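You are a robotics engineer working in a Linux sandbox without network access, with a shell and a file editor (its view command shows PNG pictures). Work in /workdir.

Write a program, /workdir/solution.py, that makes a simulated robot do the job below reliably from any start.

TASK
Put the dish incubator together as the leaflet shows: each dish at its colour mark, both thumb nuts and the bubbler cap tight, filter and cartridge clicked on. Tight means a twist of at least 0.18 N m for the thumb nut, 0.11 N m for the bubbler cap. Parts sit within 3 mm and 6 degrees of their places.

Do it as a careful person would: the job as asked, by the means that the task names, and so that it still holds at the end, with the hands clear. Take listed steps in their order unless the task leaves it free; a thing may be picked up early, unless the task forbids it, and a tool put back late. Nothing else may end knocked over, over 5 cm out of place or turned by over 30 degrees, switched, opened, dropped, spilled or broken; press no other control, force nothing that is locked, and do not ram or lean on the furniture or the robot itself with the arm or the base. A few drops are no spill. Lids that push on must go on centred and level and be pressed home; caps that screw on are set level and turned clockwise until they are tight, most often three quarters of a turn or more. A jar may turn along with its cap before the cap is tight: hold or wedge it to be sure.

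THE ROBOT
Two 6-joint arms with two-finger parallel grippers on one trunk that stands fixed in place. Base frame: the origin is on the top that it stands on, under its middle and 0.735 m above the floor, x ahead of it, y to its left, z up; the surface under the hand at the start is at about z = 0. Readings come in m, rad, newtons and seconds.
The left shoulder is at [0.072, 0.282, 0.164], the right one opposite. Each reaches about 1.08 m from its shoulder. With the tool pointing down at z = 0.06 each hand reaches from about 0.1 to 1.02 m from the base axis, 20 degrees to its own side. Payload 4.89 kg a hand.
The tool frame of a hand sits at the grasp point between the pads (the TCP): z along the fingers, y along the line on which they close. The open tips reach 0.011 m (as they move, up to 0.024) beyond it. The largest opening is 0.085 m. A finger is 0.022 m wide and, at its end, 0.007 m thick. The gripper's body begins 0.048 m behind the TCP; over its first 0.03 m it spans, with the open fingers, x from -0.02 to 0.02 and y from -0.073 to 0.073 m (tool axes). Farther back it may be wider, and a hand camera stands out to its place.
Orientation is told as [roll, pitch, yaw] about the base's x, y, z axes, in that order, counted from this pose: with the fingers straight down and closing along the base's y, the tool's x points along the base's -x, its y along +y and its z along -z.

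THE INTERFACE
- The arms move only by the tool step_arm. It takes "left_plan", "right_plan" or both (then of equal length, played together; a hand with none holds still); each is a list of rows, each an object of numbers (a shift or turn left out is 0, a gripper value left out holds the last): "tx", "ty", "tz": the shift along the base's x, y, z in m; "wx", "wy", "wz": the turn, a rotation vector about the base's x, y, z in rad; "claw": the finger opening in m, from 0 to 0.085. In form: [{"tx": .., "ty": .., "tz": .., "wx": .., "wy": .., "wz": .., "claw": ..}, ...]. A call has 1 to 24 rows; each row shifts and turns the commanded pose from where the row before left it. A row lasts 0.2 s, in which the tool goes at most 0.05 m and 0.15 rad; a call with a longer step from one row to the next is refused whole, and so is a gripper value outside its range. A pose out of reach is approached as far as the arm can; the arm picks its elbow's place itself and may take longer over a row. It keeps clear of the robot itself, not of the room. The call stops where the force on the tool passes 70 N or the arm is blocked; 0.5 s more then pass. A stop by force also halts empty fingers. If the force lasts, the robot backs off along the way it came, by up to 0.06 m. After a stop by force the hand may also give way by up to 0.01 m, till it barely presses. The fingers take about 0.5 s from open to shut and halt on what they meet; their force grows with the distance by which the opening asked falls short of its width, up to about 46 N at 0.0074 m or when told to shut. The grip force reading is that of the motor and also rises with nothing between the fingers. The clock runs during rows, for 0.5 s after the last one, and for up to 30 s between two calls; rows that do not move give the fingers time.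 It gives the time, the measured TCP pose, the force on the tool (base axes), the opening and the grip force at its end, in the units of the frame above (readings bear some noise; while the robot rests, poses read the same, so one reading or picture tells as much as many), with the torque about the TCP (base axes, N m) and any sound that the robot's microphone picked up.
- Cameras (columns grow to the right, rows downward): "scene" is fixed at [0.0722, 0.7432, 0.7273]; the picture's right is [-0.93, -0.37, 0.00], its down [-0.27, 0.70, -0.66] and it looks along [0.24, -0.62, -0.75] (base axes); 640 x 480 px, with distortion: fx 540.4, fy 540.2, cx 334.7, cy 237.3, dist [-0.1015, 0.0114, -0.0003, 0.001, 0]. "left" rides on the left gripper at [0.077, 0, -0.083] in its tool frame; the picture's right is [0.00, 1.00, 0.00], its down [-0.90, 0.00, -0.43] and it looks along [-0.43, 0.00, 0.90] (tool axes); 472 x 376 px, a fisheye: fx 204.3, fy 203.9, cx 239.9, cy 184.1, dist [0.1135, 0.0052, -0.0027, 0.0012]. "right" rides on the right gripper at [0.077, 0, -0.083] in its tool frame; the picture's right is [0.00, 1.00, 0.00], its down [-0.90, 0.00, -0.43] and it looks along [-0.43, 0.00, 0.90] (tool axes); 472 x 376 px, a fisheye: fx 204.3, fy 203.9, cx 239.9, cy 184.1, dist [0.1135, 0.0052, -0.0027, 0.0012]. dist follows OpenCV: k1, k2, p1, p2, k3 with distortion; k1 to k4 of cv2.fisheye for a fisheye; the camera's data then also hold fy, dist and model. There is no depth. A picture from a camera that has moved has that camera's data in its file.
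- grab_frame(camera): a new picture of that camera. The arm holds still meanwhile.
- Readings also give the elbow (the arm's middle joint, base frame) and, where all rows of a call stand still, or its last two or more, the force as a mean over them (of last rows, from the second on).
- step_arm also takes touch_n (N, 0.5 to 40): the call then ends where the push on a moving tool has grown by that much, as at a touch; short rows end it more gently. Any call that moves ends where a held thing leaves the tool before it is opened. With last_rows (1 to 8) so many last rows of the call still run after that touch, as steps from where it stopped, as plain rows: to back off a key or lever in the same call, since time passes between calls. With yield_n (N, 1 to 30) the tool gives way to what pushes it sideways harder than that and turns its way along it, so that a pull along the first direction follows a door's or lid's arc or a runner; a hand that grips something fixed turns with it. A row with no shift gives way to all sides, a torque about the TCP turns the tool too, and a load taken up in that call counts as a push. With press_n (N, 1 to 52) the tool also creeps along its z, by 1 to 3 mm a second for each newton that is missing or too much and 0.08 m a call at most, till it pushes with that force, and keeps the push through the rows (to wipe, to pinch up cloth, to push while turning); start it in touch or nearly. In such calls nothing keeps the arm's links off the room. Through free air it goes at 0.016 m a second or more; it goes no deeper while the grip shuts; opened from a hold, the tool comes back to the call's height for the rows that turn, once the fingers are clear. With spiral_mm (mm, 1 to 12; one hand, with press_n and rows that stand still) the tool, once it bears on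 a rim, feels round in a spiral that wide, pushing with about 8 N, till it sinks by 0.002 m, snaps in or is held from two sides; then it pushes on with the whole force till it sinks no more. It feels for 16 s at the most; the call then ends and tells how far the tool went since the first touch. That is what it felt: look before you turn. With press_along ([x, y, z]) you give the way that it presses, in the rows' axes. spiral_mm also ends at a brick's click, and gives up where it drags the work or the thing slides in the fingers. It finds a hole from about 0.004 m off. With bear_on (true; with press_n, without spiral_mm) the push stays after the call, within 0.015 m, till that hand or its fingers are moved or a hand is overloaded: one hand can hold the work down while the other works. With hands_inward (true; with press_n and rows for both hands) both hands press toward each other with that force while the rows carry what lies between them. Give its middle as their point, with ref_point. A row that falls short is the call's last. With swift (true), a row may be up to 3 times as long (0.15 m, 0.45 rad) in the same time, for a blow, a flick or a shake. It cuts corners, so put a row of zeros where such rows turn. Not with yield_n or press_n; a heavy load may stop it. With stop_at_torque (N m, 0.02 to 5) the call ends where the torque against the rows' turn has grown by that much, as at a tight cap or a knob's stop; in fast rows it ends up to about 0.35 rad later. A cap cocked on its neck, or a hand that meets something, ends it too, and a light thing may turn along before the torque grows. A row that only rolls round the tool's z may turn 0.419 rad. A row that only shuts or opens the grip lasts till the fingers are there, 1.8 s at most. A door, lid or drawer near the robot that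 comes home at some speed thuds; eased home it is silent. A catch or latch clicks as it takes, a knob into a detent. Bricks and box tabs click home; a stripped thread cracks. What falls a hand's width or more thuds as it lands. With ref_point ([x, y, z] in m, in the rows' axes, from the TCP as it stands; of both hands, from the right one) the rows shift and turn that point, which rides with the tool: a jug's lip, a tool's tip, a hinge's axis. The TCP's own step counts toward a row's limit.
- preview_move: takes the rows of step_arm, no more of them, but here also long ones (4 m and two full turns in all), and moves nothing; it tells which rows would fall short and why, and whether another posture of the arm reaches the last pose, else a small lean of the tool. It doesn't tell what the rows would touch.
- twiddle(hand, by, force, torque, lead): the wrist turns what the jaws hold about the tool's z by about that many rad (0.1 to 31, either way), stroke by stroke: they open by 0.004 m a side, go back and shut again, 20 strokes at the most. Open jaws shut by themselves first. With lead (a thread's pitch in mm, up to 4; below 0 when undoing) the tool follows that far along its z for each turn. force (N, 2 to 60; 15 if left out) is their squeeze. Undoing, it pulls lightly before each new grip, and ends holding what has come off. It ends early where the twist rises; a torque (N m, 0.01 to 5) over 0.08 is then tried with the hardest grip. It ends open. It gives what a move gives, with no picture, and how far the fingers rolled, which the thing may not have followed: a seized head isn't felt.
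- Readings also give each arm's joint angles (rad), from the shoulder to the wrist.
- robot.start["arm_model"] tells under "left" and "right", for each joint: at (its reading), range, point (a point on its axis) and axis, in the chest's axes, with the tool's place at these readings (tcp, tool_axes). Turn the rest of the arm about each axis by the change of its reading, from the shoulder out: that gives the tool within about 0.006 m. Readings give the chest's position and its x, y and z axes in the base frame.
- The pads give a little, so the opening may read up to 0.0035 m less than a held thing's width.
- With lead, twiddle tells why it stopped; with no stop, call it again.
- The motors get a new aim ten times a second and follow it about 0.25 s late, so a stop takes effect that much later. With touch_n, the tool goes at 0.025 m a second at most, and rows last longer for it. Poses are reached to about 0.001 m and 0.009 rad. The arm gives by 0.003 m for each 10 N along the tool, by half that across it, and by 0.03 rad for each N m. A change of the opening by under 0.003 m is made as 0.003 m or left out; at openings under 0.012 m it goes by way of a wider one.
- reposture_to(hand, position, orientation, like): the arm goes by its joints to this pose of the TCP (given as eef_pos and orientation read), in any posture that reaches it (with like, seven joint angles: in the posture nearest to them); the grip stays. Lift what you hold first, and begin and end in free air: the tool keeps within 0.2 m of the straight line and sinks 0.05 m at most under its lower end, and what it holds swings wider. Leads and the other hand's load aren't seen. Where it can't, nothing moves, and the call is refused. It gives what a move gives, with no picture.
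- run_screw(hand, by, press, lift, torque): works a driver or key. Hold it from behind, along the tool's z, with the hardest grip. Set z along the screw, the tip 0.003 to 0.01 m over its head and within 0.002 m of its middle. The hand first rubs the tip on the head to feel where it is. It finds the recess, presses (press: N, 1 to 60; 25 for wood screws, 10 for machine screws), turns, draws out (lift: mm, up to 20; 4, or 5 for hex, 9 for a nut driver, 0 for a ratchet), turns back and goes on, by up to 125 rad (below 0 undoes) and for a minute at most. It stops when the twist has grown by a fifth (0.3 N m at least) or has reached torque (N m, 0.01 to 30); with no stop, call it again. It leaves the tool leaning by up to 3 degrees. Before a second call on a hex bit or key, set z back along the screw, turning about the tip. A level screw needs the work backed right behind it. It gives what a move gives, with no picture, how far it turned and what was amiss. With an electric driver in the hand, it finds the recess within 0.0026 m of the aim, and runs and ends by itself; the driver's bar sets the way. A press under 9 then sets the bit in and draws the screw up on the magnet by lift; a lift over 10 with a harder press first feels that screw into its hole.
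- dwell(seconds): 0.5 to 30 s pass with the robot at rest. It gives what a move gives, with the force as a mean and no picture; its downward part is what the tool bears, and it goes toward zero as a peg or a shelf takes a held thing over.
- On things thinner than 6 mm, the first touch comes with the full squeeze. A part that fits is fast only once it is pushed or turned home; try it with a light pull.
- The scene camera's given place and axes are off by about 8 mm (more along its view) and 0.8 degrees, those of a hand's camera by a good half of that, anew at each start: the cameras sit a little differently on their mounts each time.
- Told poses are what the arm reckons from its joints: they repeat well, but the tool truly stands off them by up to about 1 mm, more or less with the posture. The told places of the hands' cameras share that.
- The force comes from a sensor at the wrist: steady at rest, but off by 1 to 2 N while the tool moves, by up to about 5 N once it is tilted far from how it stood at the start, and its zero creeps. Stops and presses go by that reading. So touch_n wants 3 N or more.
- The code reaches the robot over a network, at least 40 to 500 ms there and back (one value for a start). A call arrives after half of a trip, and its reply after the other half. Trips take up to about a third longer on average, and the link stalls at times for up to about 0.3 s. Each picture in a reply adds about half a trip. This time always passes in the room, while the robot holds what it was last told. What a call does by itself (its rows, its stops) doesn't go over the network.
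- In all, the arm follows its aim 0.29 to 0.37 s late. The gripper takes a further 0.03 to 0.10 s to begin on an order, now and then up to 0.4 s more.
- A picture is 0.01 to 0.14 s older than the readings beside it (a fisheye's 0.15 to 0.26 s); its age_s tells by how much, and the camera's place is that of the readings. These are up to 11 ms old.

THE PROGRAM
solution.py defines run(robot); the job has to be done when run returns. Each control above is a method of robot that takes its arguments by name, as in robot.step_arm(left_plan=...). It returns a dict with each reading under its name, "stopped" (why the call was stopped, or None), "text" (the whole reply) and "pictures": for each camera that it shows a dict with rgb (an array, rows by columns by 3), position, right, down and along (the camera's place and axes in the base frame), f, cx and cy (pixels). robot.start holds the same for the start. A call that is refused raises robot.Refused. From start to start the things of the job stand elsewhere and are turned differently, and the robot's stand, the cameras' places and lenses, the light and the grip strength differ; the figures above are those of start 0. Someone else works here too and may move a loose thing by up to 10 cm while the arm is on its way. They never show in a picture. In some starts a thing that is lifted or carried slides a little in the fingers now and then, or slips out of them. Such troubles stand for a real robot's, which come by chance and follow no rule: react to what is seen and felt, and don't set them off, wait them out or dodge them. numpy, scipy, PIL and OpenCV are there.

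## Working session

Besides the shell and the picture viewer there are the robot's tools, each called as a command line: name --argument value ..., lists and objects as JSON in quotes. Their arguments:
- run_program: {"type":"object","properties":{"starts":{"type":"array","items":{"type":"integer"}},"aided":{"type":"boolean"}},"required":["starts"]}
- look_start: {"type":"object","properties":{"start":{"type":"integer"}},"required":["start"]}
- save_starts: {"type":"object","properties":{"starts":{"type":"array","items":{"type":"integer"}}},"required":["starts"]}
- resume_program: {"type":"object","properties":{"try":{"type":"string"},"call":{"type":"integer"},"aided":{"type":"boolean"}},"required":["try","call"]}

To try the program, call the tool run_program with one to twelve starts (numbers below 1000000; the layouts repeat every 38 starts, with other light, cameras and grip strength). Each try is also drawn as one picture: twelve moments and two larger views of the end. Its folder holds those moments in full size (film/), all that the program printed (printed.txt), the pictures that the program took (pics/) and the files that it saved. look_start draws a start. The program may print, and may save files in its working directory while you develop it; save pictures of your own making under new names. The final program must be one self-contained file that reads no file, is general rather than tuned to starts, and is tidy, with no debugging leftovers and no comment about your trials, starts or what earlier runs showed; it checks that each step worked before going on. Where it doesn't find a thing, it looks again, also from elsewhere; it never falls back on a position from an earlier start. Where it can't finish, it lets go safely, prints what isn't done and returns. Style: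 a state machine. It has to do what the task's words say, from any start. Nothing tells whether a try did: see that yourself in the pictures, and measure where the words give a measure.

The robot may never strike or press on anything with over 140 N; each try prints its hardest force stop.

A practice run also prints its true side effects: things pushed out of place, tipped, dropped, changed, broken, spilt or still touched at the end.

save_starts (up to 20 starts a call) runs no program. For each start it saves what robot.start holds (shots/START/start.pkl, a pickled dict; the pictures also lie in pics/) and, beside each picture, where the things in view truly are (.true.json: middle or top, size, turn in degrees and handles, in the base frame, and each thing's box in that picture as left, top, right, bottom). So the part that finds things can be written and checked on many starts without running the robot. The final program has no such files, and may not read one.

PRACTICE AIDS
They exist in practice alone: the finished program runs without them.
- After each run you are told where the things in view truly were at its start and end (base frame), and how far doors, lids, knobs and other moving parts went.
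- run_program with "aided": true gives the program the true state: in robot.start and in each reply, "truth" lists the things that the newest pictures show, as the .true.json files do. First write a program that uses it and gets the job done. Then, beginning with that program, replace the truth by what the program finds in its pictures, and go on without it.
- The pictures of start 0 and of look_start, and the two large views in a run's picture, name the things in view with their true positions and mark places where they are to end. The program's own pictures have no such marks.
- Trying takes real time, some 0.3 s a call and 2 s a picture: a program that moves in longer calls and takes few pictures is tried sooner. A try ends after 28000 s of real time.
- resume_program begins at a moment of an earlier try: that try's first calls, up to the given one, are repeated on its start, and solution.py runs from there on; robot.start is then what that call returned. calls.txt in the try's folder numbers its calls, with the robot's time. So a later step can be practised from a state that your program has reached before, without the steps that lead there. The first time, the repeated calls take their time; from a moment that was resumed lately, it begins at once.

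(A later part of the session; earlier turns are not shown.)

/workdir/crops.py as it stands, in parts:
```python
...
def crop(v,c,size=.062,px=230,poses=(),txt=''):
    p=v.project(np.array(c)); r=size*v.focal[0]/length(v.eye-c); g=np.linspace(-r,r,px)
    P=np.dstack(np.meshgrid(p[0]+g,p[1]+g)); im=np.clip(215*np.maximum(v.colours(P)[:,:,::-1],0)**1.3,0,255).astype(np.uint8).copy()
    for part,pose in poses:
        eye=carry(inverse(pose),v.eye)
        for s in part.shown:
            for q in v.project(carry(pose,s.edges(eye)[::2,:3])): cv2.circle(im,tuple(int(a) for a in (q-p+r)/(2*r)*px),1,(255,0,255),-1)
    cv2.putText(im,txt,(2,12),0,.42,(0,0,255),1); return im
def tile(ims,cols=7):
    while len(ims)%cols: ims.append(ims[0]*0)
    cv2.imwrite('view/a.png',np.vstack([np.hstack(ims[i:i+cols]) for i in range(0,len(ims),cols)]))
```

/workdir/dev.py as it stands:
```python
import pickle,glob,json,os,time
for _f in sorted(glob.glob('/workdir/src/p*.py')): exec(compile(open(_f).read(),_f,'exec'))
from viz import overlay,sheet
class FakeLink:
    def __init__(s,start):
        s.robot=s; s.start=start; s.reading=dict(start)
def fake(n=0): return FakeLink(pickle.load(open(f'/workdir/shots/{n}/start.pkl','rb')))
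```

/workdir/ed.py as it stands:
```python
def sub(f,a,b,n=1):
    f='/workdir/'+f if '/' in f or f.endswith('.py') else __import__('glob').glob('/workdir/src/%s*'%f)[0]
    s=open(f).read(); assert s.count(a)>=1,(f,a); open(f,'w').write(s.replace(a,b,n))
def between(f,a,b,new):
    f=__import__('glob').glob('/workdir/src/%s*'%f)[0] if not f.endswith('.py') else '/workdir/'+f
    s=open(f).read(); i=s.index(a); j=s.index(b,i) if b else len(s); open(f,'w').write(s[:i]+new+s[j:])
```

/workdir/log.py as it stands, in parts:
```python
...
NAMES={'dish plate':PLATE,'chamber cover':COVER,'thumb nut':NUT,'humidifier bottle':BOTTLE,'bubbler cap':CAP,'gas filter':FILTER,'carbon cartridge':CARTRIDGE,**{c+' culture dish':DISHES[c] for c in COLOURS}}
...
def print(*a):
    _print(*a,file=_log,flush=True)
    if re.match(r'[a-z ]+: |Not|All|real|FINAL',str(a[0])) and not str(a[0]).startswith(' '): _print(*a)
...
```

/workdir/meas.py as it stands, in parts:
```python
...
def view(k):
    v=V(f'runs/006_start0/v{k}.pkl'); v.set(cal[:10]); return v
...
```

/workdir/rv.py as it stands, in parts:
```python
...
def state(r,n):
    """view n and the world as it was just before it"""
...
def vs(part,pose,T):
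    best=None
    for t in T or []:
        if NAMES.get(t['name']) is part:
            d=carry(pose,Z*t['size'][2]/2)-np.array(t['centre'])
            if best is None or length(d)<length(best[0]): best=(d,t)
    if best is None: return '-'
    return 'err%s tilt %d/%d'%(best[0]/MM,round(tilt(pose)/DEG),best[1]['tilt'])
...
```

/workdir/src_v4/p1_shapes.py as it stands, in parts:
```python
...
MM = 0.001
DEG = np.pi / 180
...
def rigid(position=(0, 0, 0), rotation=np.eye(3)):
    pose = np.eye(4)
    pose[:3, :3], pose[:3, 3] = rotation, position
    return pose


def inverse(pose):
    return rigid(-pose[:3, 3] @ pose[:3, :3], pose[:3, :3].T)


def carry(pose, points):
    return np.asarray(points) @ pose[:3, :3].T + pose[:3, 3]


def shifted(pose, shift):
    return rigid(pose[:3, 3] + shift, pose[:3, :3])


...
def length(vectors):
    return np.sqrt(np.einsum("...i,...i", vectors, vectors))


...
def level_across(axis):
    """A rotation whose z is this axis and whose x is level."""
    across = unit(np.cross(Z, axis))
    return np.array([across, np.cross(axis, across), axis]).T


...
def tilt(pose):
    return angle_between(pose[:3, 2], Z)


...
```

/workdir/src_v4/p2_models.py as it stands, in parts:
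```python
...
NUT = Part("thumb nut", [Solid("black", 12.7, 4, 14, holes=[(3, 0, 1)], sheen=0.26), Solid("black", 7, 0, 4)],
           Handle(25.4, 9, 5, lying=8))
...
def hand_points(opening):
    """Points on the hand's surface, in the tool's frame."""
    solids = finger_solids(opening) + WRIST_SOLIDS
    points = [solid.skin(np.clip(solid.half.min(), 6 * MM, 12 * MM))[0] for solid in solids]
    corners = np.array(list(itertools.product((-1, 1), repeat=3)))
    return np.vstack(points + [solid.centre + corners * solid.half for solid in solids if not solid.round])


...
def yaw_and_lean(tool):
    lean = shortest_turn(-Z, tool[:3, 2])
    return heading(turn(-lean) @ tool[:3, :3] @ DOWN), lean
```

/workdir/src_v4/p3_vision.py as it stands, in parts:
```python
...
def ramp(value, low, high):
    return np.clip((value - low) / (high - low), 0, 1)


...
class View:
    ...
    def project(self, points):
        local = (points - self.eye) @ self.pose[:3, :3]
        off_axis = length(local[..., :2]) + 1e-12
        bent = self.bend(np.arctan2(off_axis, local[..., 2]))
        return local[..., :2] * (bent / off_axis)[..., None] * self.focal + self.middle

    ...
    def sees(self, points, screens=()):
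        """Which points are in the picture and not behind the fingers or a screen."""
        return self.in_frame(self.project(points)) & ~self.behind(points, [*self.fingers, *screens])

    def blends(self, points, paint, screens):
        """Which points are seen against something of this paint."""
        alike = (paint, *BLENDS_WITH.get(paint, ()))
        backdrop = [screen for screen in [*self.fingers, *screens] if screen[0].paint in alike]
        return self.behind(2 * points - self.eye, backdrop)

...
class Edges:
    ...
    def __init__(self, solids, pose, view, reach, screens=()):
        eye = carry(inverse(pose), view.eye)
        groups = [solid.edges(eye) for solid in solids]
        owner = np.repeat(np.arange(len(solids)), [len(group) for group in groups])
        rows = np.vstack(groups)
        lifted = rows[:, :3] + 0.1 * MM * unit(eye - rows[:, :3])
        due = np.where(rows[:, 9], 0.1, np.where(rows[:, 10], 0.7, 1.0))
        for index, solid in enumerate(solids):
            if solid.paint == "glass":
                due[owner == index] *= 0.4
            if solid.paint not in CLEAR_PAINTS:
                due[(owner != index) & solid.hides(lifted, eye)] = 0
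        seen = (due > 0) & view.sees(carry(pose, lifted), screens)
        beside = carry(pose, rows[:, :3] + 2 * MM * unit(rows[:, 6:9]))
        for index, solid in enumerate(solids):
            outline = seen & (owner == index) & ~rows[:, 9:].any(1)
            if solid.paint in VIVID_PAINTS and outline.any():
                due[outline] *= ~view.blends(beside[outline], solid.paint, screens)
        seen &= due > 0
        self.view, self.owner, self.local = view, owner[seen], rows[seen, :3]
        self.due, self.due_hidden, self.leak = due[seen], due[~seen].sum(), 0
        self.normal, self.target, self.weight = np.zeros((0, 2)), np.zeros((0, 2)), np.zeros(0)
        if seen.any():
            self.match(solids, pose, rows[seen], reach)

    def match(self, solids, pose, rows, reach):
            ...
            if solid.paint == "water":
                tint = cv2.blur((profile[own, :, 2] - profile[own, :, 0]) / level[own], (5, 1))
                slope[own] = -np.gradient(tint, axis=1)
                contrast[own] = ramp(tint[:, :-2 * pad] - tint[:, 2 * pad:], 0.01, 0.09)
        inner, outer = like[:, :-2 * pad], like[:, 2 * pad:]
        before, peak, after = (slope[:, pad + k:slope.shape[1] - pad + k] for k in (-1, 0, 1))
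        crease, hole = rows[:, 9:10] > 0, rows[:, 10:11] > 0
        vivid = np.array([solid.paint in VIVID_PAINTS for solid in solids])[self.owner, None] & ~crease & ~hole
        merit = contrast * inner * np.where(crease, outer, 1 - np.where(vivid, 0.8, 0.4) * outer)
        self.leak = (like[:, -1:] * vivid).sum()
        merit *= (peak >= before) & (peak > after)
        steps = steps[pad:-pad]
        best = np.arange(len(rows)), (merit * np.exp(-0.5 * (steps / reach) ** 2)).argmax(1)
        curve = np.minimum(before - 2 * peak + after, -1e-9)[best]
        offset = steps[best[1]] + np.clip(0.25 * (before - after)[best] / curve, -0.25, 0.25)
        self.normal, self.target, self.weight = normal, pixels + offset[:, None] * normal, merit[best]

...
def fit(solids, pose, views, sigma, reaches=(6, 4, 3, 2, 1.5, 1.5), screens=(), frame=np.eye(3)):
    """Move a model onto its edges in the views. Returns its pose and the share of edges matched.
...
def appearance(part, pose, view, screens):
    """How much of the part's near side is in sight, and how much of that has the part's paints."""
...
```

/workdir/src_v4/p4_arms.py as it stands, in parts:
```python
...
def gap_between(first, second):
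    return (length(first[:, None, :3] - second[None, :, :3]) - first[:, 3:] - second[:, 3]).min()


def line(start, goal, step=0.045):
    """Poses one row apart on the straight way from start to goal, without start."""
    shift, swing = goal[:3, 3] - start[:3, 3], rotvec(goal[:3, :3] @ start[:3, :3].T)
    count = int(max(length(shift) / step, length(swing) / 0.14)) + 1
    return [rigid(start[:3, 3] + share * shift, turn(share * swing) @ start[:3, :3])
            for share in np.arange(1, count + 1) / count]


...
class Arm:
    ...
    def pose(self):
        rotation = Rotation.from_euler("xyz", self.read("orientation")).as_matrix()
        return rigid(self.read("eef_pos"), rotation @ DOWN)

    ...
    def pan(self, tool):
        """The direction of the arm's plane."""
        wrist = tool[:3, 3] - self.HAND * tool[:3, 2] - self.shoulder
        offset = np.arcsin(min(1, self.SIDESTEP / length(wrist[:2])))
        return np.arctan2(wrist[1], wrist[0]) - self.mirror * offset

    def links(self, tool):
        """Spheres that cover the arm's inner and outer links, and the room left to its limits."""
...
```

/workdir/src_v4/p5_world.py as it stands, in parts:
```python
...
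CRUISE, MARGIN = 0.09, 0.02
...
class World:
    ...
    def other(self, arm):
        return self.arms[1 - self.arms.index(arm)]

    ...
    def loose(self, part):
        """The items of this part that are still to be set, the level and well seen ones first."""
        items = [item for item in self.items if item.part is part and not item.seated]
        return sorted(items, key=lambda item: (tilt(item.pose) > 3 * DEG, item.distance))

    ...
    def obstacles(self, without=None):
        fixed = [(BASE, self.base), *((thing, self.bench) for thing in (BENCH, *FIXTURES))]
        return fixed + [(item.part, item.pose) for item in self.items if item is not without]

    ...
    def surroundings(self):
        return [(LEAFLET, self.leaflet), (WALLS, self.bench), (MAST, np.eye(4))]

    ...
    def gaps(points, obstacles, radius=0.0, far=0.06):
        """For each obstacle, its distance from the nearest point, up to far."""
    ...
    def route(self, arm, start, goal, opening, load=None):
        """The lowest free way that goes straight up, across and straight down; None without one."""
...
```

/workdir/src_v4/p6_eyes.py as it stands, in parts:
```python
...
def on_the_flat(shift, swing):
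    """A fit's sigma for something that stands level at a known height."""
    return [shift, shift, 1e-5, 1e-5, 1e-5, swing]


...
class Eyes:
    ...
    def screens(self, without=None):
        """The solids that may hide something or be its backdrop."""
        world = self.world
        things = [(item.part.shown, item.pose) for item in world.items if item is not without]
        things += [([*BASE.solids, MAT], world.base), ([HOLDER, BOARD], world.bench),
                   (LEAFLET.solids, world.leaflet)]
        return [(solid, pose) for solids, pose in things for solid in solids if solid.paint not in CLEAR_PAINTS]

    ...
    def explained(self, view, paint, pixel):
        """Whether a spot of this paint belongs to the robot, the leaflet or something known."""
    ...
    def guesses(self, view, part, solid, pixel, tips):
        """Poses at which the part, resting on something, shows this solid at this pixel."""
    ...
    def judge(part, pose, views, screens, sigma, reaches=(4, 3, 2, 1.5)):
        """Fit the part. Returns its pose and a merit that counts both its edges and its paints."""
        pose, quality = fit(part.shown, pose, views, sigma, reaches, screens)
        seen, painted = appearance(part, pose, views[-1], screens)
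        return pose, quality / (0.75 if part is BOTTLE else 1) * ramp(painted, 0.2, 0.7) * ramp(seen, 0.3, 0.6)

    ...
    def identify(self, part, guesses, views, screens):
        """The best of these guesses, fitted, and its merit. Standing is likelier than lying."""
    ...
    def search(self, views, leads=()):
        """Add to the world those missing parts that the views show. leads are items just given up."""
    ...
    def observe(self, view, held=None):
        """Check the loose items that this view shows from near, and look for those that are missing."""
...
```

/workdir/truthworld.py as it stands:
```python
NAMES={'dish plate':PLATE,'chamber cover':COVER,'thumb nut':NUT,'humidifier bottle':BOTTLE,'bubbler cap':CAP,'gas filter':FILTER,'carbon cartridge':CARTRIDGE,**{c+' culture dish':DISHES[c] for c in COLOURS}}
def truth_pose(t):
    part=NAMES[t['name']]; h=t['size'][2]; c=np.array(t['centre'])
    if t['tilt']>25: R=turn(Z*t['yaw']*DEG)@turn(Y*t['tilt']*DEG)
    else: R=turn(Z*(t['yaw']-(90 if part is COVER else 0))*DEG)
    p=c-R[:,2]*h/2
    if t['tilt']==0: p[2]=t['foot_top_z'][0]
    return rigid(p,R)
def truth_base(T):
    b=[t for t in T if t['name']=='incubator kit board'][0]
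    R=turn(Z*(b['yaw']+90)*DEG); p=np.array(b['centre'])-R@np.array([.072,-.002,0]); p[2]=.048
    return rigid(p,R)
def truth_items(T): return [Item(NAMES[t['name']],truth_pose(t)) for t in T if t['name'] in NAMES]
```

```bash
cd /workdir && grep -n -v "settle\|feel" runs/028_start83/log.txt | sed -n '38,150p' | cut -c1-170
```

```text
48:plan     green dish  c125 v29 t242 r627 cpu0.9 right lean 0/0 gap 9.8/5.8 aside False
49:approach green dish  c128 v29 t247 r635 cpu0.2 err[ 0.  -0.8 -0. ] tilt 0/0 yaw 0
50:grip     green dish  c131 v30 t253 r656 cpu0.0 w 36.8
52:deliver  green dish  c133 v30 t257 r673 cpu0.1 hold err[-0.7 -0.5 -0.1] tilt 0/1 yaw 0 base[0.6 0.7]
57:seat     green dish  c147 v31 t283 r776 cpu0.1 
59:check    green dish  c148 v31 t283 r777 cpu0.1 
60:inspect  yellow dish c152 v32 t288 r787 cpu0.1 
61:     . step_arm ['the right forearm leant on something, up to 63 N', 'stopped in row 5 (right hand): the arm was blocked (forearm on something outside)'] z 235.6
62:plan     yellow dish c153 v33 t291 r794 cpu0.8 right lean 0/0 gap 9.8/5.8 aside False
63:yellow dish: the right hand did not get where it was sent: stopped in row 5 (right hand): the arm was blocked (forearm on something outside); the commanded pose is now
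64:     . step_arm ['the right forearm leant on something, up to 23 N'] z 295.0
65:recover  yellow dish c154 v33 t292 r798 cpu0.0 
66:     . step_arm ['the right forearm leant on something, up to 57 N', 'stopped in row 3 (right hand): the arm was blocked (forearm on something outside)'] z 329.0
67:inspect  yellow dish c155 v33 t295 r805 cpu0.4 
68:yellow dish: the right hand did not get where it was sent: stopped in row 3 (right hand): the arm was blocked (forearm on something outside); the commanded pose is now
69:recover  yellow dish c156 v33 t296 r809 cpu0.0 
70:inspect  yellow dish c160 v33 t306 r827 cpu0.7 
71:plan     yellow dish c161 v34 t306 r828 cpu0.6 left lean 0/0 gap 9.8/5.8 aside False
72:approach yellow dish c164 v34 t311 r835 cpu0.2 err[ 0.3  0.5 -0. ] tilt 0/0 yaw 0
73:grip     yellow dish c167 v35 t317 r852 cpu0.0 w 36.8
75:deliver  yellow dish c169 v35 t320 r864 cpu0.1 hold err[-0.4  0.6  0.8] tilt 0/0 yaw 0 base[0.2 0.3]
77:seat     yellow dish c174 v36 t331 r897 cpu0.0 
79:check    yellow dish c175 v36 t331 r898 cpu0.1 
80:inspect  cover       c179 v37 t337 r907 cpu0.1 
81:plan     cover       c180 v38 t337 r908 cpu0.1 left lean 0/0 gap 5.4/5.4 aside False
88:review   cover       c183 v38 t341 r914 cpu0.3 
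89:inspect  cover       c186 v39 t345 r921 cpu0.1 
90:plan     cover       c187 v40 t345 r922 cpu0.1 left lean 0/0 gap 5.4/5.4 aside False
91:approach cover       c190 v40 t351 r931 cpu0.2 err[ 0.5 -0.2 -0. ] tilt 0/0 yaw 0
92:grip     cover       c193 v41 t358 r944 cpu0.0 w 12.0
93:deliver  cover       c195 v41 t361 r955 cpu0.1 hold err[ 0.1 -1.4  0. ] tilt 1/1 yaw -0 base[0.5 0.2]
95:seat     cover       c201 v42 t376 r986 cpu0.0 
97:check    cover       c202 v42 t376 r987 cpu0.1 
98:inspect  thumb nut   c206 v43 t387 r1006 cpu2.2 
99:plan     thumb nut   c208 v44 t395 r1018 cpu0.7 left lean 0/0 gap 6.1/10.0 aside False
100:approach thumb nut   c211 v44 t402 r1035 cpu5.2 err[ 0.1 -0.2 -0. ] tilt 0/0 yaw 0
101:grip     thumb nut   c214 v45 t413 r1060 cpu0.0 w 25.6
102:deliver  thumb nut   c216 v45 t417 r1087 cpu8.4 hold err[-0.1  0.1 -0.3] tilt 0/1 yaw 0 base[0.3 0.2]
105:seat     thumb nut   c223 v46 t439 r1170 cpu0.1 
107:check    thumb nut   c225 v46 t441 r1177 cpu1.9 
108:     . twiddle ['fingers rolled: 9.425'] z 118.6
109:     . twiddle ['fingers rolled: 9.425'] z 116.5
110:     . twiddle ['fingers rolled: 9.425'] z 116.8
111:     . twiddle ['fingers rolled: 9.425'] z 114.1
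112:     . twiddle ['fingers rolled: 0.14', 'stopped: the twist at the wrist rose to the torque asked for'] z 114.2
113:screw    thumb nut   c240 v47 t631 r1874 cpu0.4 
114:inspect  thumb nut   c244 v47 t640 r1892 cpu2.8 
115:plan     thumb nut   c244 v48 t640 r1893 cpu0.5 
116:thumb nut: neither hand can take it
117:recover  thumb nut   c244 v48 t640 r1893 cpu0.0 
118:seek     thumb nut   c247 v48 t646 r1907 cpu4.6 
119:inspect  thumb nut   c250 v49 t653 r1918 cpu0.7 
120:thumb nut: it is no longer where it was seen
121:recover  thumb nut   c250 v50 t653 r1918 cpu0.0 
122:seek     thumb nut   c253 v50 t658 r1926 cpu1.0 
123:inspect  thumb nut   c256 v51 t662 r1935 cpu0.9 
124:plan     thumb nut   c258 v52 t669 r1952 cpu1.9 left lean 15/15 gap 1.3/9.9 aside False
125:approach thumb nut   c263 v52 t679 r1977 cpu0.6 err[-0.2 -0.5 -2.9] tilt 14/90 yaw 0
126:grip     thumb nut   c267 v53 t687 r2005 cpu0.0 w 25.6
127:deliver  thumb nut   c269 v53 t692 r2021 cpu0.1 hold err[ 0.1  0.4 -3. ] tilt 0/105 yaw 0 base[0.2 0.6]
129:     . step_arm ['the left tool went since the first touch: [0.004, -0.0035, -0.0073]', 'stopped in row 4 (left hand): it sank and bears again, or is held from two si
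130:seat     thumb nut   c276 v54 t712 r2102 cpu0.1 
134:check    thumb nut   c287 v54 t732 r2141 cpu0.7 
135:thumb nut: it does not sit right
136:recover  thumb nut   c287 v57 t732 r2141 cpu0.0 
137:inspect  thumb nut   c291 v57 t740 r2165 cpu1.0 
138:thumb nut: it is no longer where it was seen
139:recover  thumb nut   c291 v58 t740 r2165 cpu0.0 
140:seek     thumb nut   c392 v58 t947 r2564 cpu29.1 
141:thumb nut: it was not found
142:give_up  thumb nut   c392 v86 t947 r2564 cpu0.0 
143:Not done: thumb nut, bottle, bubbler cap, gas filter, cartridge
144:finish   thumb nut   c393 v86 t952 r2571 cpu0.1 
145:real 2571 s, calls 393, pictures 86
```

```bash
cd /workdir && sed -n '152,158p' runs/028_start83/calls.txt | cut -c1-400; cat > t37.py <<'E'
from rv import *
v,w,e=state('028_start83',32); a=w.arms[1]
def parts(t,op=.085):
    P=carry(t,hand_points(op)); inner,outer,room=a.links(t); hand=np.c_[P[::5],np.zeros(len(P[::5]))]; o=w.other(a); mv=np.vstack([hand,outer])
    return np.round(np.array([room,gap_between(hand,inner)-.03,gap_between(mv,np.vstack(o.links(o.rest)[:2]))-.012,*w.gaps(mv[:,:3],w.surroundings(),mv[:,3])-.012,w.gaps(outer[:,:3],w.obstacles(),outer[:,3]).min()-.015,P[:,2].min()-CRUISE])/MM)
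print(v.tool[:3,3],yaw_and_lean(v.tool)[0]/DEG,a.pan(v.tool)/DEG,parts(v.tool),'rest',parts(a.rest))
W=w.route(a,v.tool,a.rest,.085); print(W and len(W))
for t in W or line(v.tool,shifted(v.tool,.28*Z),.02): print(t[:3,3]/MM,parts(t),carry(inverse(w.bench),a.links(t)[1][[0,2],:3])[:,1]/MM)
E
python3 t37.py; RAW=1 python3 rv.py 028_start83 47 48 49 50 51 52
```

```text
152 287.6 s grab_frame
153 290.9 s step_arm
154 292.5 s step_arm
155 294.9 s step_arm
156 296.5 s step_arm
157 300.1 s step_arm
158 300.2 s preview_move
[ 0.2 -0.   0.1] 46.6960603031621 47.21127257502876 [188. 204. 232.  48.  18.  48.  45.  39.] rest [ 72. 223. 312.  48.  31.  48.  45. 519.]
None
[224.3 -46.2 158.6] [188. 210. 233.  48.   8.  48.  45.  57.] [-525.4 -592.8]
[224.3 -46.2 177.2] [188. 216. 236.  48.  -0.  48.  45.  76.] [-534.  -601.4]
[224.3 -46.2 195.9] [188. 222. 240.  48.  -8.  48.  45.  95.] [-541.5 -608.9]
[224.3 -46.2 214.6] [188. 227. 244.  48. -14.  48.  45. 113.] [-547.8 -615.2]
[224.3 -46.2 233.2] [188. 232. 250.  48. -19.  48.  45. 132.] [-553.  -620.4]
[224.3 -46.2 251.9] [188. 238. 257.  48. -24.  48.  45. 151.] [-557.2 -624.6]
[224.3 -46.2 270.6] [188. 243. 257.  48. -27.  48.  45. 169.] [-560.4 -627.9]
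[224.3 -46.2 289.2] [188. 248. 247.  48. -29.  48.  45. 188.] [-562.8 -630.2]
[224.3 -46.2 307.9] [188. 253. 236.  48. -31.  48.  45. 207.] [-564.3 -631.7]
[224.3 -46.2 326.6] [188. 258. 227.  48. -31.  48.  45. 225.] [-565.  -632.4]
[224.3 -46.2 345.2] [188. 263. 217.  48. -31.  48.  45. 244.] [-564.9 -632.3]
[224.3 -46.2 363.9] [188. 267. 209.  48. -30.  48.  45. 263.] [-564.  -631.4]
[224.3 -46.2 382.6] [188. 271. 201.  48. -29.  48.  45. 281.] [-562.4 -629.9]
[224.3 -46.2 401.2] [188. 273. 195.  48. -27.  48.  45. 300.] [-560.1 -627.6]
[224.3 -46.2 419.9] [188. 276. 189.  48. -24.  48.  45. 319.] [-557.1 -624.5]
```

View /workdir/view/a.png

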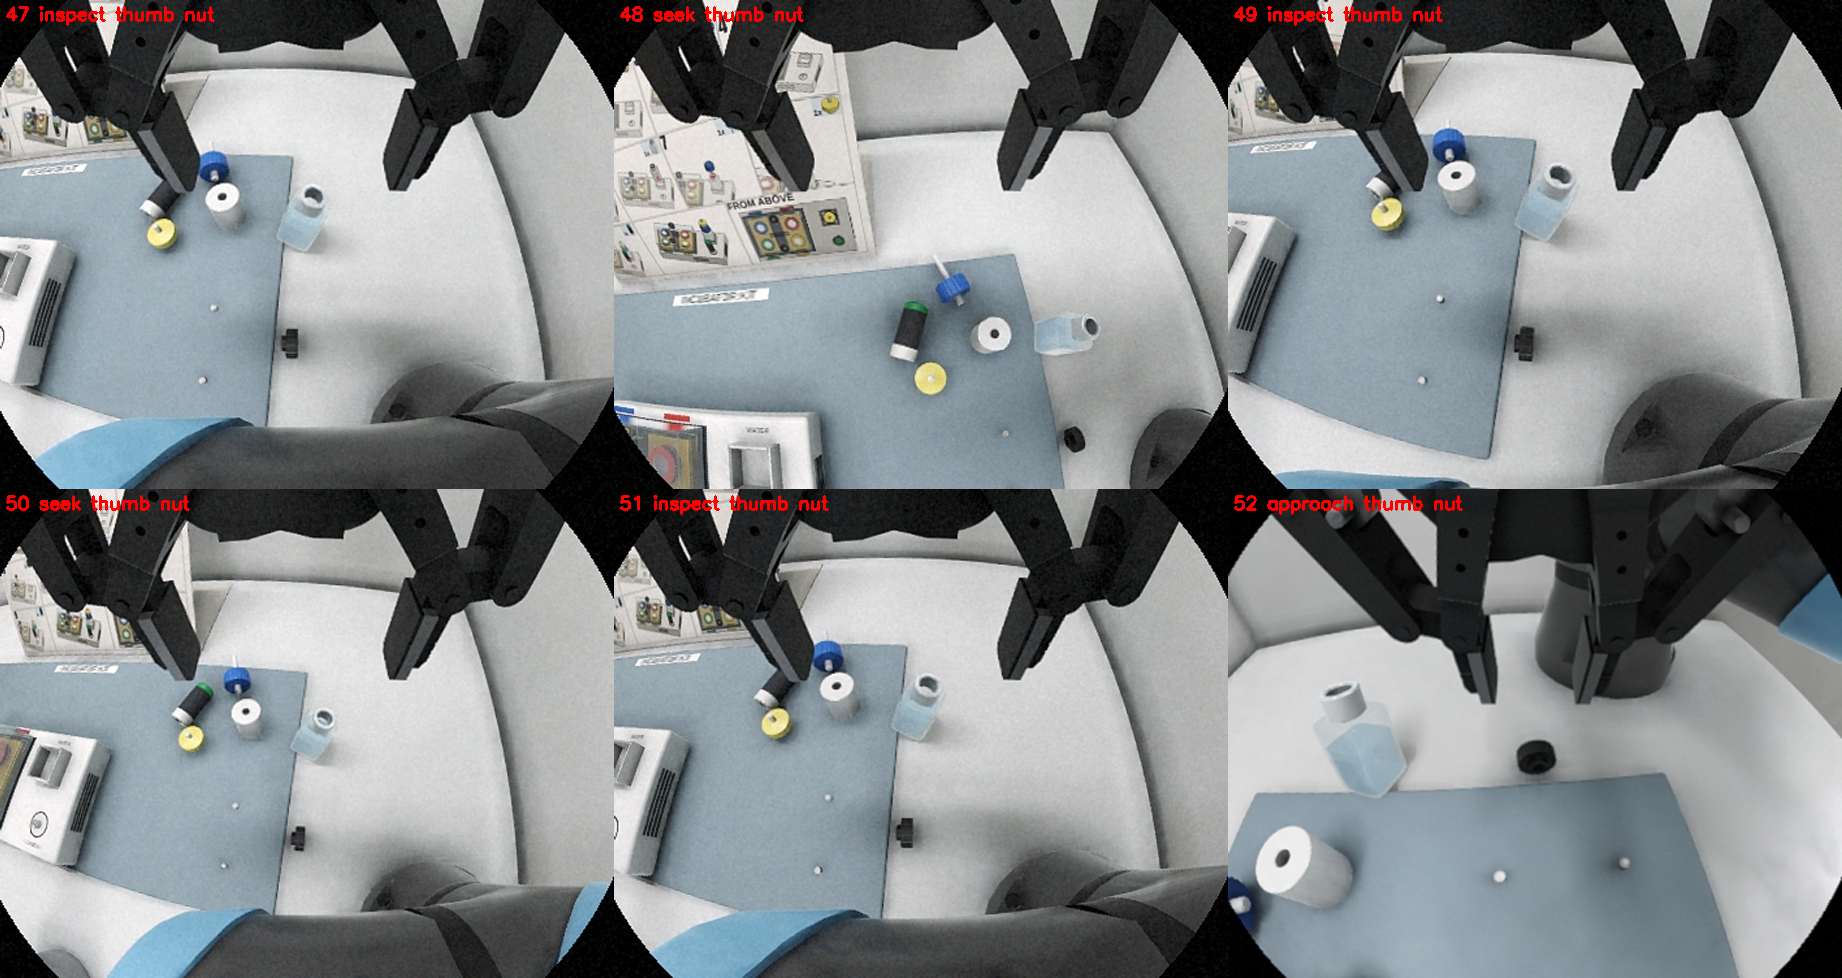

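```bash
cd /workdir && cat > t38.py <<'E'
from crops import *
ims=[]
for n in range(47,53):
    v,w,e=state('028_start83',n); t=[t for t in v.truth if 'nut' in t['name'] and t['tilt']>45][0]
    print(n,'before',[(vs(NUT,i.pose,v.truth),round(i.distance,2)) for i in w.loose(NUT)])
    e.observe(v); print('   after',[(vs(NUT,i.pose,v.truth),i.pose[:3,2]) for i in w.loose(NUT)])
    its=w.loose(NUT); w.items=[i for i in w.items if i not in its]; sc=e.screens(); R=level_across(np.array([np.cos(-99*DEG),np.sin(-99*DEG),0])); tp=rigid(np.array(t['centre'])-R[:,2]*.007,R)
    p,m=e.judge(NUT,tp,[v],sc,on_the_flat(5*MM,15*DEG)); print('   true',round(m,2),vs(NUT,p,v.truth),fit(NUT.shown,p,[v],on_the_flat(5*MM,15*DEG),(2,1.5),sc)[1],appearance(NUT,p,v,sc))
    g=list(e.guesses(v,NUT,NUT.shown[0],v.project(carry(tp,NUT.shown[0].centre)),(0,90*DEG)))
    q,m=e.identify(NUT,g,[v],sc); print('   ident',round(m,2),vs(NUT,q,v.truth),q[:3,2],'explained',e.explained(v,'black',v.project(carry(tp,NUT.shown[0].centre))))
    ims+=[crop(v,t['centre'],.03,260,[(NUT,p)]),crop(v,t['centre'],.03,260,[(NUT,q)])]
tile(ims[::2]+ims[1::2],6)
E
python3 t38.py
```

```text
47 before [('err[-0.1 -3.4 -0.5] tilt 90/90', np.float64(0.27))]
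   after [('err[159.3 121.2   7.5] tilt 90/90', array([-0.8,  0.7,  0. ]))]
   true 0.17 err[0.5 0.3 0. ] tilt 90/90 0.17598154159364965 (np.float64(1.0000000000820253), np.float64(0.9810211302412212))
   ident 0.36 err[ 0.8 -1.5 -6. ] tilt 0/90 [0. 0. 1.] explained False
48 before []
   after [('err[ 2.6  0.7 -6. ] tilt 0/90', array([-0.,  0.,  1.]))]
   true 0.12 err[1.6 1.5 0. ] tilt 90/90 0.1211376785609874 (np.float64(1.0000000000672615), np.float64(0.9906999175548639))
   ident 0.41 err[ 0.1 -0.7 -6. ] tilt 0/90 [ 0. -0.  1.] explained False
49 before [('err[ 2.6  0.7 -6. ] tilt 0/90', np.float64(0.34))]
   after []
   true -0.23 err[0.3 0.3 0. ] tilt 90/90 -0.22704920222154865 (np.float64(1.0000000000825258), np.float64(0.9135650450758181))
   ident 0.09 err[ 0.7 -0.5 -6. ] tilt 0/90 [0. 0. 1.] explained False
50 before []
   after [('err[ 0.  -3.6 -0.5] tilt 90/90', array([0.2, 1. , 0. ]))]
   true 0.45 err[0.5 0.4 0. ] tilt 90/90 0.4478014108249361 (np.float64(1.0000000000813267), np.float64(0.9818801032347432))
   ident 0.49 err[ 0.  -3.6 -0.5] tilt 90/90 [0.2 1.  0. ] explained False
51 before [('err[ 0.  -3.6 -0.5] tilt 90/90', np.float64(0.29))]
   after [('err[ 0.8 -0.7 -6. ] tilt 0/90', array([0., 0., 1.]))]
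   true 0.08 err[0.2 0.1 0. ] tilt 90/90 0.08063144645277566 (np.float64(1.000000000082023), np.float64(0.9567140054802612))
   ident 0.4 err[ 0.6 -0.6 -6. ] tilt 0/90 [ 0. -0.  1.] explained False
52 before [('err[ 0.8 -0.7 -6. ] tilt 0/90', np.float64(0.24))]
   after [('err[ 0.8 -0.7 -6. ] tilt 0/90', array([0., 0., 1.]))]
   true 0.14 err[0.1 1.4 0. ] tilt 90/90 0.1430655498144102 (np.float64(1.0000000000603986), np.float64(0.9987912307761095))
   ident 0.53 err[-0.7 -2.9 -0.5] tilt 90/90 [ 0.2  1.  -0. ] explained False
```

View /workdir/view/a.png

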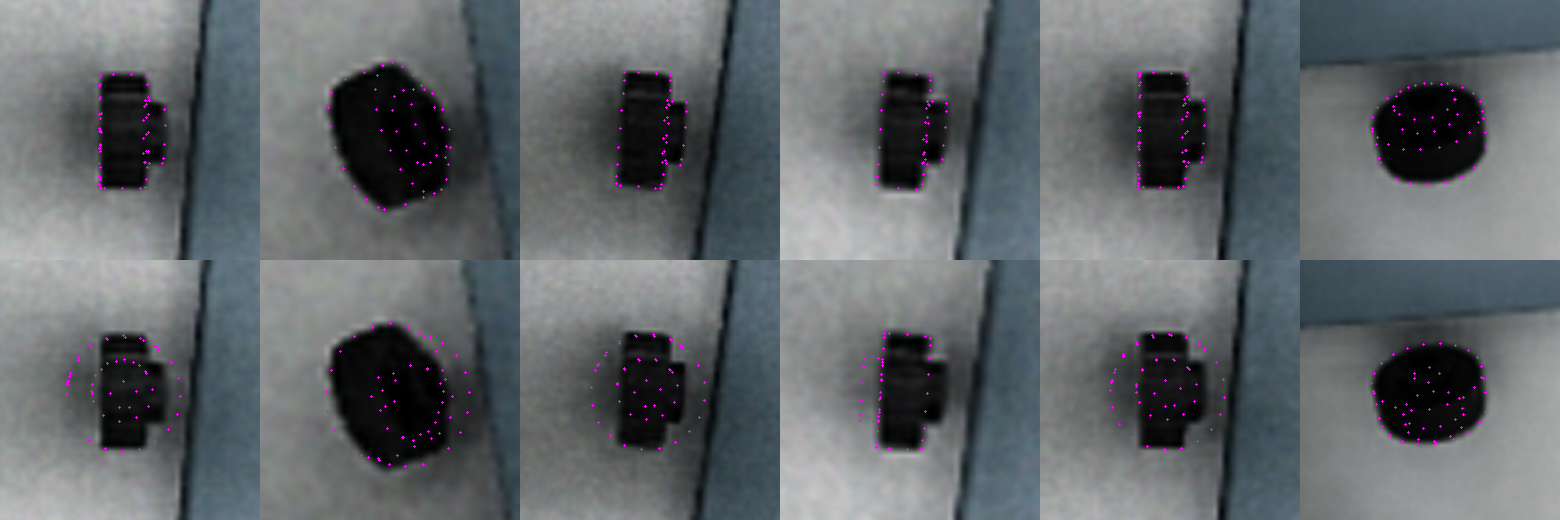

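```bash
cd /workdir && cat dev.py | head -30; cat > t39.py <<'E'
# search regression for given parts: t39.py 'nut|cartridge' RUNGLOB [stride]
from rv import *
import sys,re,collections
from multiprocessing import Pool
pat=sys.argv[1]; parts=[p for n,p in NAMES.items() if re.search(pat,n)]
def one(f):
    r,n=f.split('/')[1],int(f[-7:-4]); v,w,e=state(r,n)
    if w.bench is None or not e.marks or v.label in('deliver','survey'): return []
    T=[t for t in v.truth if NAMES.get(t['name']) in parts and t['centre'][2]<.06 and length(v.eye-t['centre'])<.4 and v.sees(np.array([t['centre']]))[0]]
    if not T: return []
    w.items=[i for i in w.items if i.seated or i.part not in parts]; old=list(w.items); m=w.missing; w.missing=lambda:[p for p in m() if p in parts]
    e.search([v]); out=[]; new=[i for i in w.items if i not in old]; used=set()
    for i in new:
        c=[(length(carry(i.pose,Z*t['size'][2]/2)-t['centre']),k,t) for k,t in enumerate(v.truth) if NAMES.get(t['name']) is i.part]
        d,k,t=min(c,key=lambda a:a[0]) if c else (1,0,None)
        kind='false' if d>.02 else 'good' if d<.005+.02*max(0,length(v.eye-t['centre'])-.2) and abs(tilt(i.pose)/DEG-t['tilt'])<20 else 'off'
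        if d<.02: used.add(id(t))
        out.append((i.part.name,kind,r,n,v.label,vs(i.part,i.pose,v.truth)))
    out+=[(NAMES[t['name']].name,'missed',r,n,v.label,'%.2f'%length(v.eye-t['centre'])) for t in T if id(t) not in used]
    return out
if __name__=='__main__':
    F=sorted(glob.glob('runs/%s*/v*.pkl'%sys.argv[2]))[::int(sys.argv[3])]
    R=sum(Pool(2).map(one,F,1),[]); print(sorted(collections.Counter(r[:2] for r in R).items())); pickle.dump(R,open('/tmp/t39.pkl','wb'))
    if len(sys.argv)>4:
        for r in R:
            if re.search(sys.argv[4],r[1]): print(*r)
E
time python3 t39.py 'nut|cartridge' 028 3
```

```text
import pickle,glob,json,os,time
for _f in sorted(glob.glob('/workdir/src/p*.py')): exec(compile(open(_f).read(),_f,'exec'))
from viz import overlay,sheet
class FakeLink:
    def __init__(s,start):
        s.robot=s; s.start=start; s.reading=dict(start)
def fake(n=0): return FakeLink(pickle.load(open(f'/workdir/shots/{n}/start.pkl','rb')))
[(('cartridge', 'good'), 66), (('cartridge', 'missed'), 9), (('cartridge', 'off'), 1), (('thumb nut', 'good'), 80), (('thumb nut', 'missed'), 8), (('thumb nut', 'off'), 1)]
real	1m10.057s
user	2m11.019s
sys	0m0.993s
```

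```bash
cd /workdir && python3 - <<'E'
from ed import *
sub('p3','''                due[outline] *= ~view.blends(beside[outline], solid.paint, screens)''','''                own = [(other, pose) for other in solids if other is not solid and other.paint == solid.paint]
                due[outline] *= ~view.blends(beside[outline], solid.paint, [*screens, *own])''')
sub('p3','''        merit = contrast * inner * np.where(crease, outer, 1 - np.where(vivid, 0.8, 0.4) * outer)
        self.leak = (like[:, -1:] * vivid).sum()
''','''        shade = profile.max(-1)
        more_paint = outer * ramp(shade[:, 2 * pad:] - shade[:, :-2 * pad], 0.25, 0.12)
        merit = contrast * inner * np.where(crease, outer, np.where(vivid, 1 - 0.8 * more_paint, 1 - 0.4 * outer))
        self.leak = (like[:, -1] * ramp(shade[:, -1] - shade[:, 0], 0.25, 0.12)) @ vivid[:, 0]
''')
E
python3 t38.py; python3 t39.py 'nut|cartridge' 028 3 'off|false'
```

```text
47 before [('err[-0.1 -3.4 -0.5] tilt 90/90', np.float64(0.27))]
   after [('err[-0.1 -3.4 -0.5] tilt 90/90', array([ 0.1,  1. , -0. ]))]
   true 0.86 err[0.6 0.3 0. ] tilt 90/90 0.8610102767664592 (np.float64(1.0000000000820255), np.float64(0.9837536697382341))
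   ident 0.86 err[ 0.6  0.3 -0.5] tilt 90/90 [-0.2 -1.  -0. ] explained False
48 before []
   after [('err[ 1.4  1.3 -0.5] tilt 90/90', array([-0.2, -1. , -0. ]))]
   true 0.92 err[1.6 1.5 0. ] tilt 90/90 0.9243783873008276 (np.float64(1.0000000000673448), np.float64(0.987670889200416))
   ident 0.92 err[ 1.4  1.3 -0.5] tilt 90/90 [-0.2 -1.  -0. ] explained False
49 before [('err[ 2.6  0.7 -6. ] tilt 0/90', np.float64(0.34))]
   after [('err[ 0.3  0.4 -0.5] tilt 90/90', array([-0.2, -1. , -0. ]))]
   true 0.77 err[0.3 0.4 0. ] tilt 90/90 0.7691787302484399 (np.float64(1.0000000000825209), np.float64(0.9274375353614229))
   ident 0.77 err[ 0.3  0.4 -0.5] tilt 90/90 [-0.2 -1.  -0. ] explained False
50 before []
   after [('err[ 0.5  0.5 -0.5] tilt 90/90', array([-0.2, -1. , -0. ]))]
   true 0.84 err[0.5 0.5 0. ] tilt 90/90 0.8506557296486045 (np.float64(1.0000000000813274), np.float64(0.9804676447681943))
   ident 0.84 err[ 0.5  0.5 -0.5] tilt 90/90 [-0.2 -1.  -0. ] explained False
51 before [('err[ 0.  -3.6 -0.5] tilt 90/90', np.float64(0.29))]
   after [('err[ 0.  -3.6 -0.5] tilt 90/90', array([0.2, 1. , 0. ]))]
   true 0.8 err[0.2 0.2 0. ] tilt 90/90 0.8005719049905324 (np.float64(1.0000000000820246), np.float64(0.9589398188988931))
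   ident 0.8 err[ 0.3  0.2 -0.5] tilt 90/90 [-0.2 -1.  -0. ] explained False
52 before [('err[ 0.8 -0.7 -6. ] tilt 0/90', np.float64(0.24))]
   after [('err[ 0.8 -0.7 -6. ] tilt 0/90', array([0., 0., 1.]))]
   true 0.91 err[ 0.1  1.4 -0. ] tilt 90/90 0.9081777000444486 (np.float64(1.0000000000604288), np.float64(0.9977008323516562))
   ident 0.91 err[-0.   1.  -0.5] tilt 90/90 [-0.2 -1.   0. ] explained False
[(('cartridge', 'good'), 66), (('cartridge', 'missed'), 9), (('cartridge', 'off'), 1), (('thumb nut', 'false'), 1), (('thumb nut', 'good'), 83), (('thumb nut', 'missed'), 6)]
thumb nut false 028_start53 48 approach err[121.7  31.4   5.5] tilt 90/0
cartridge off 028_start87 53 check err[-4.5  9.6 -0.2] tilt 90/90
```

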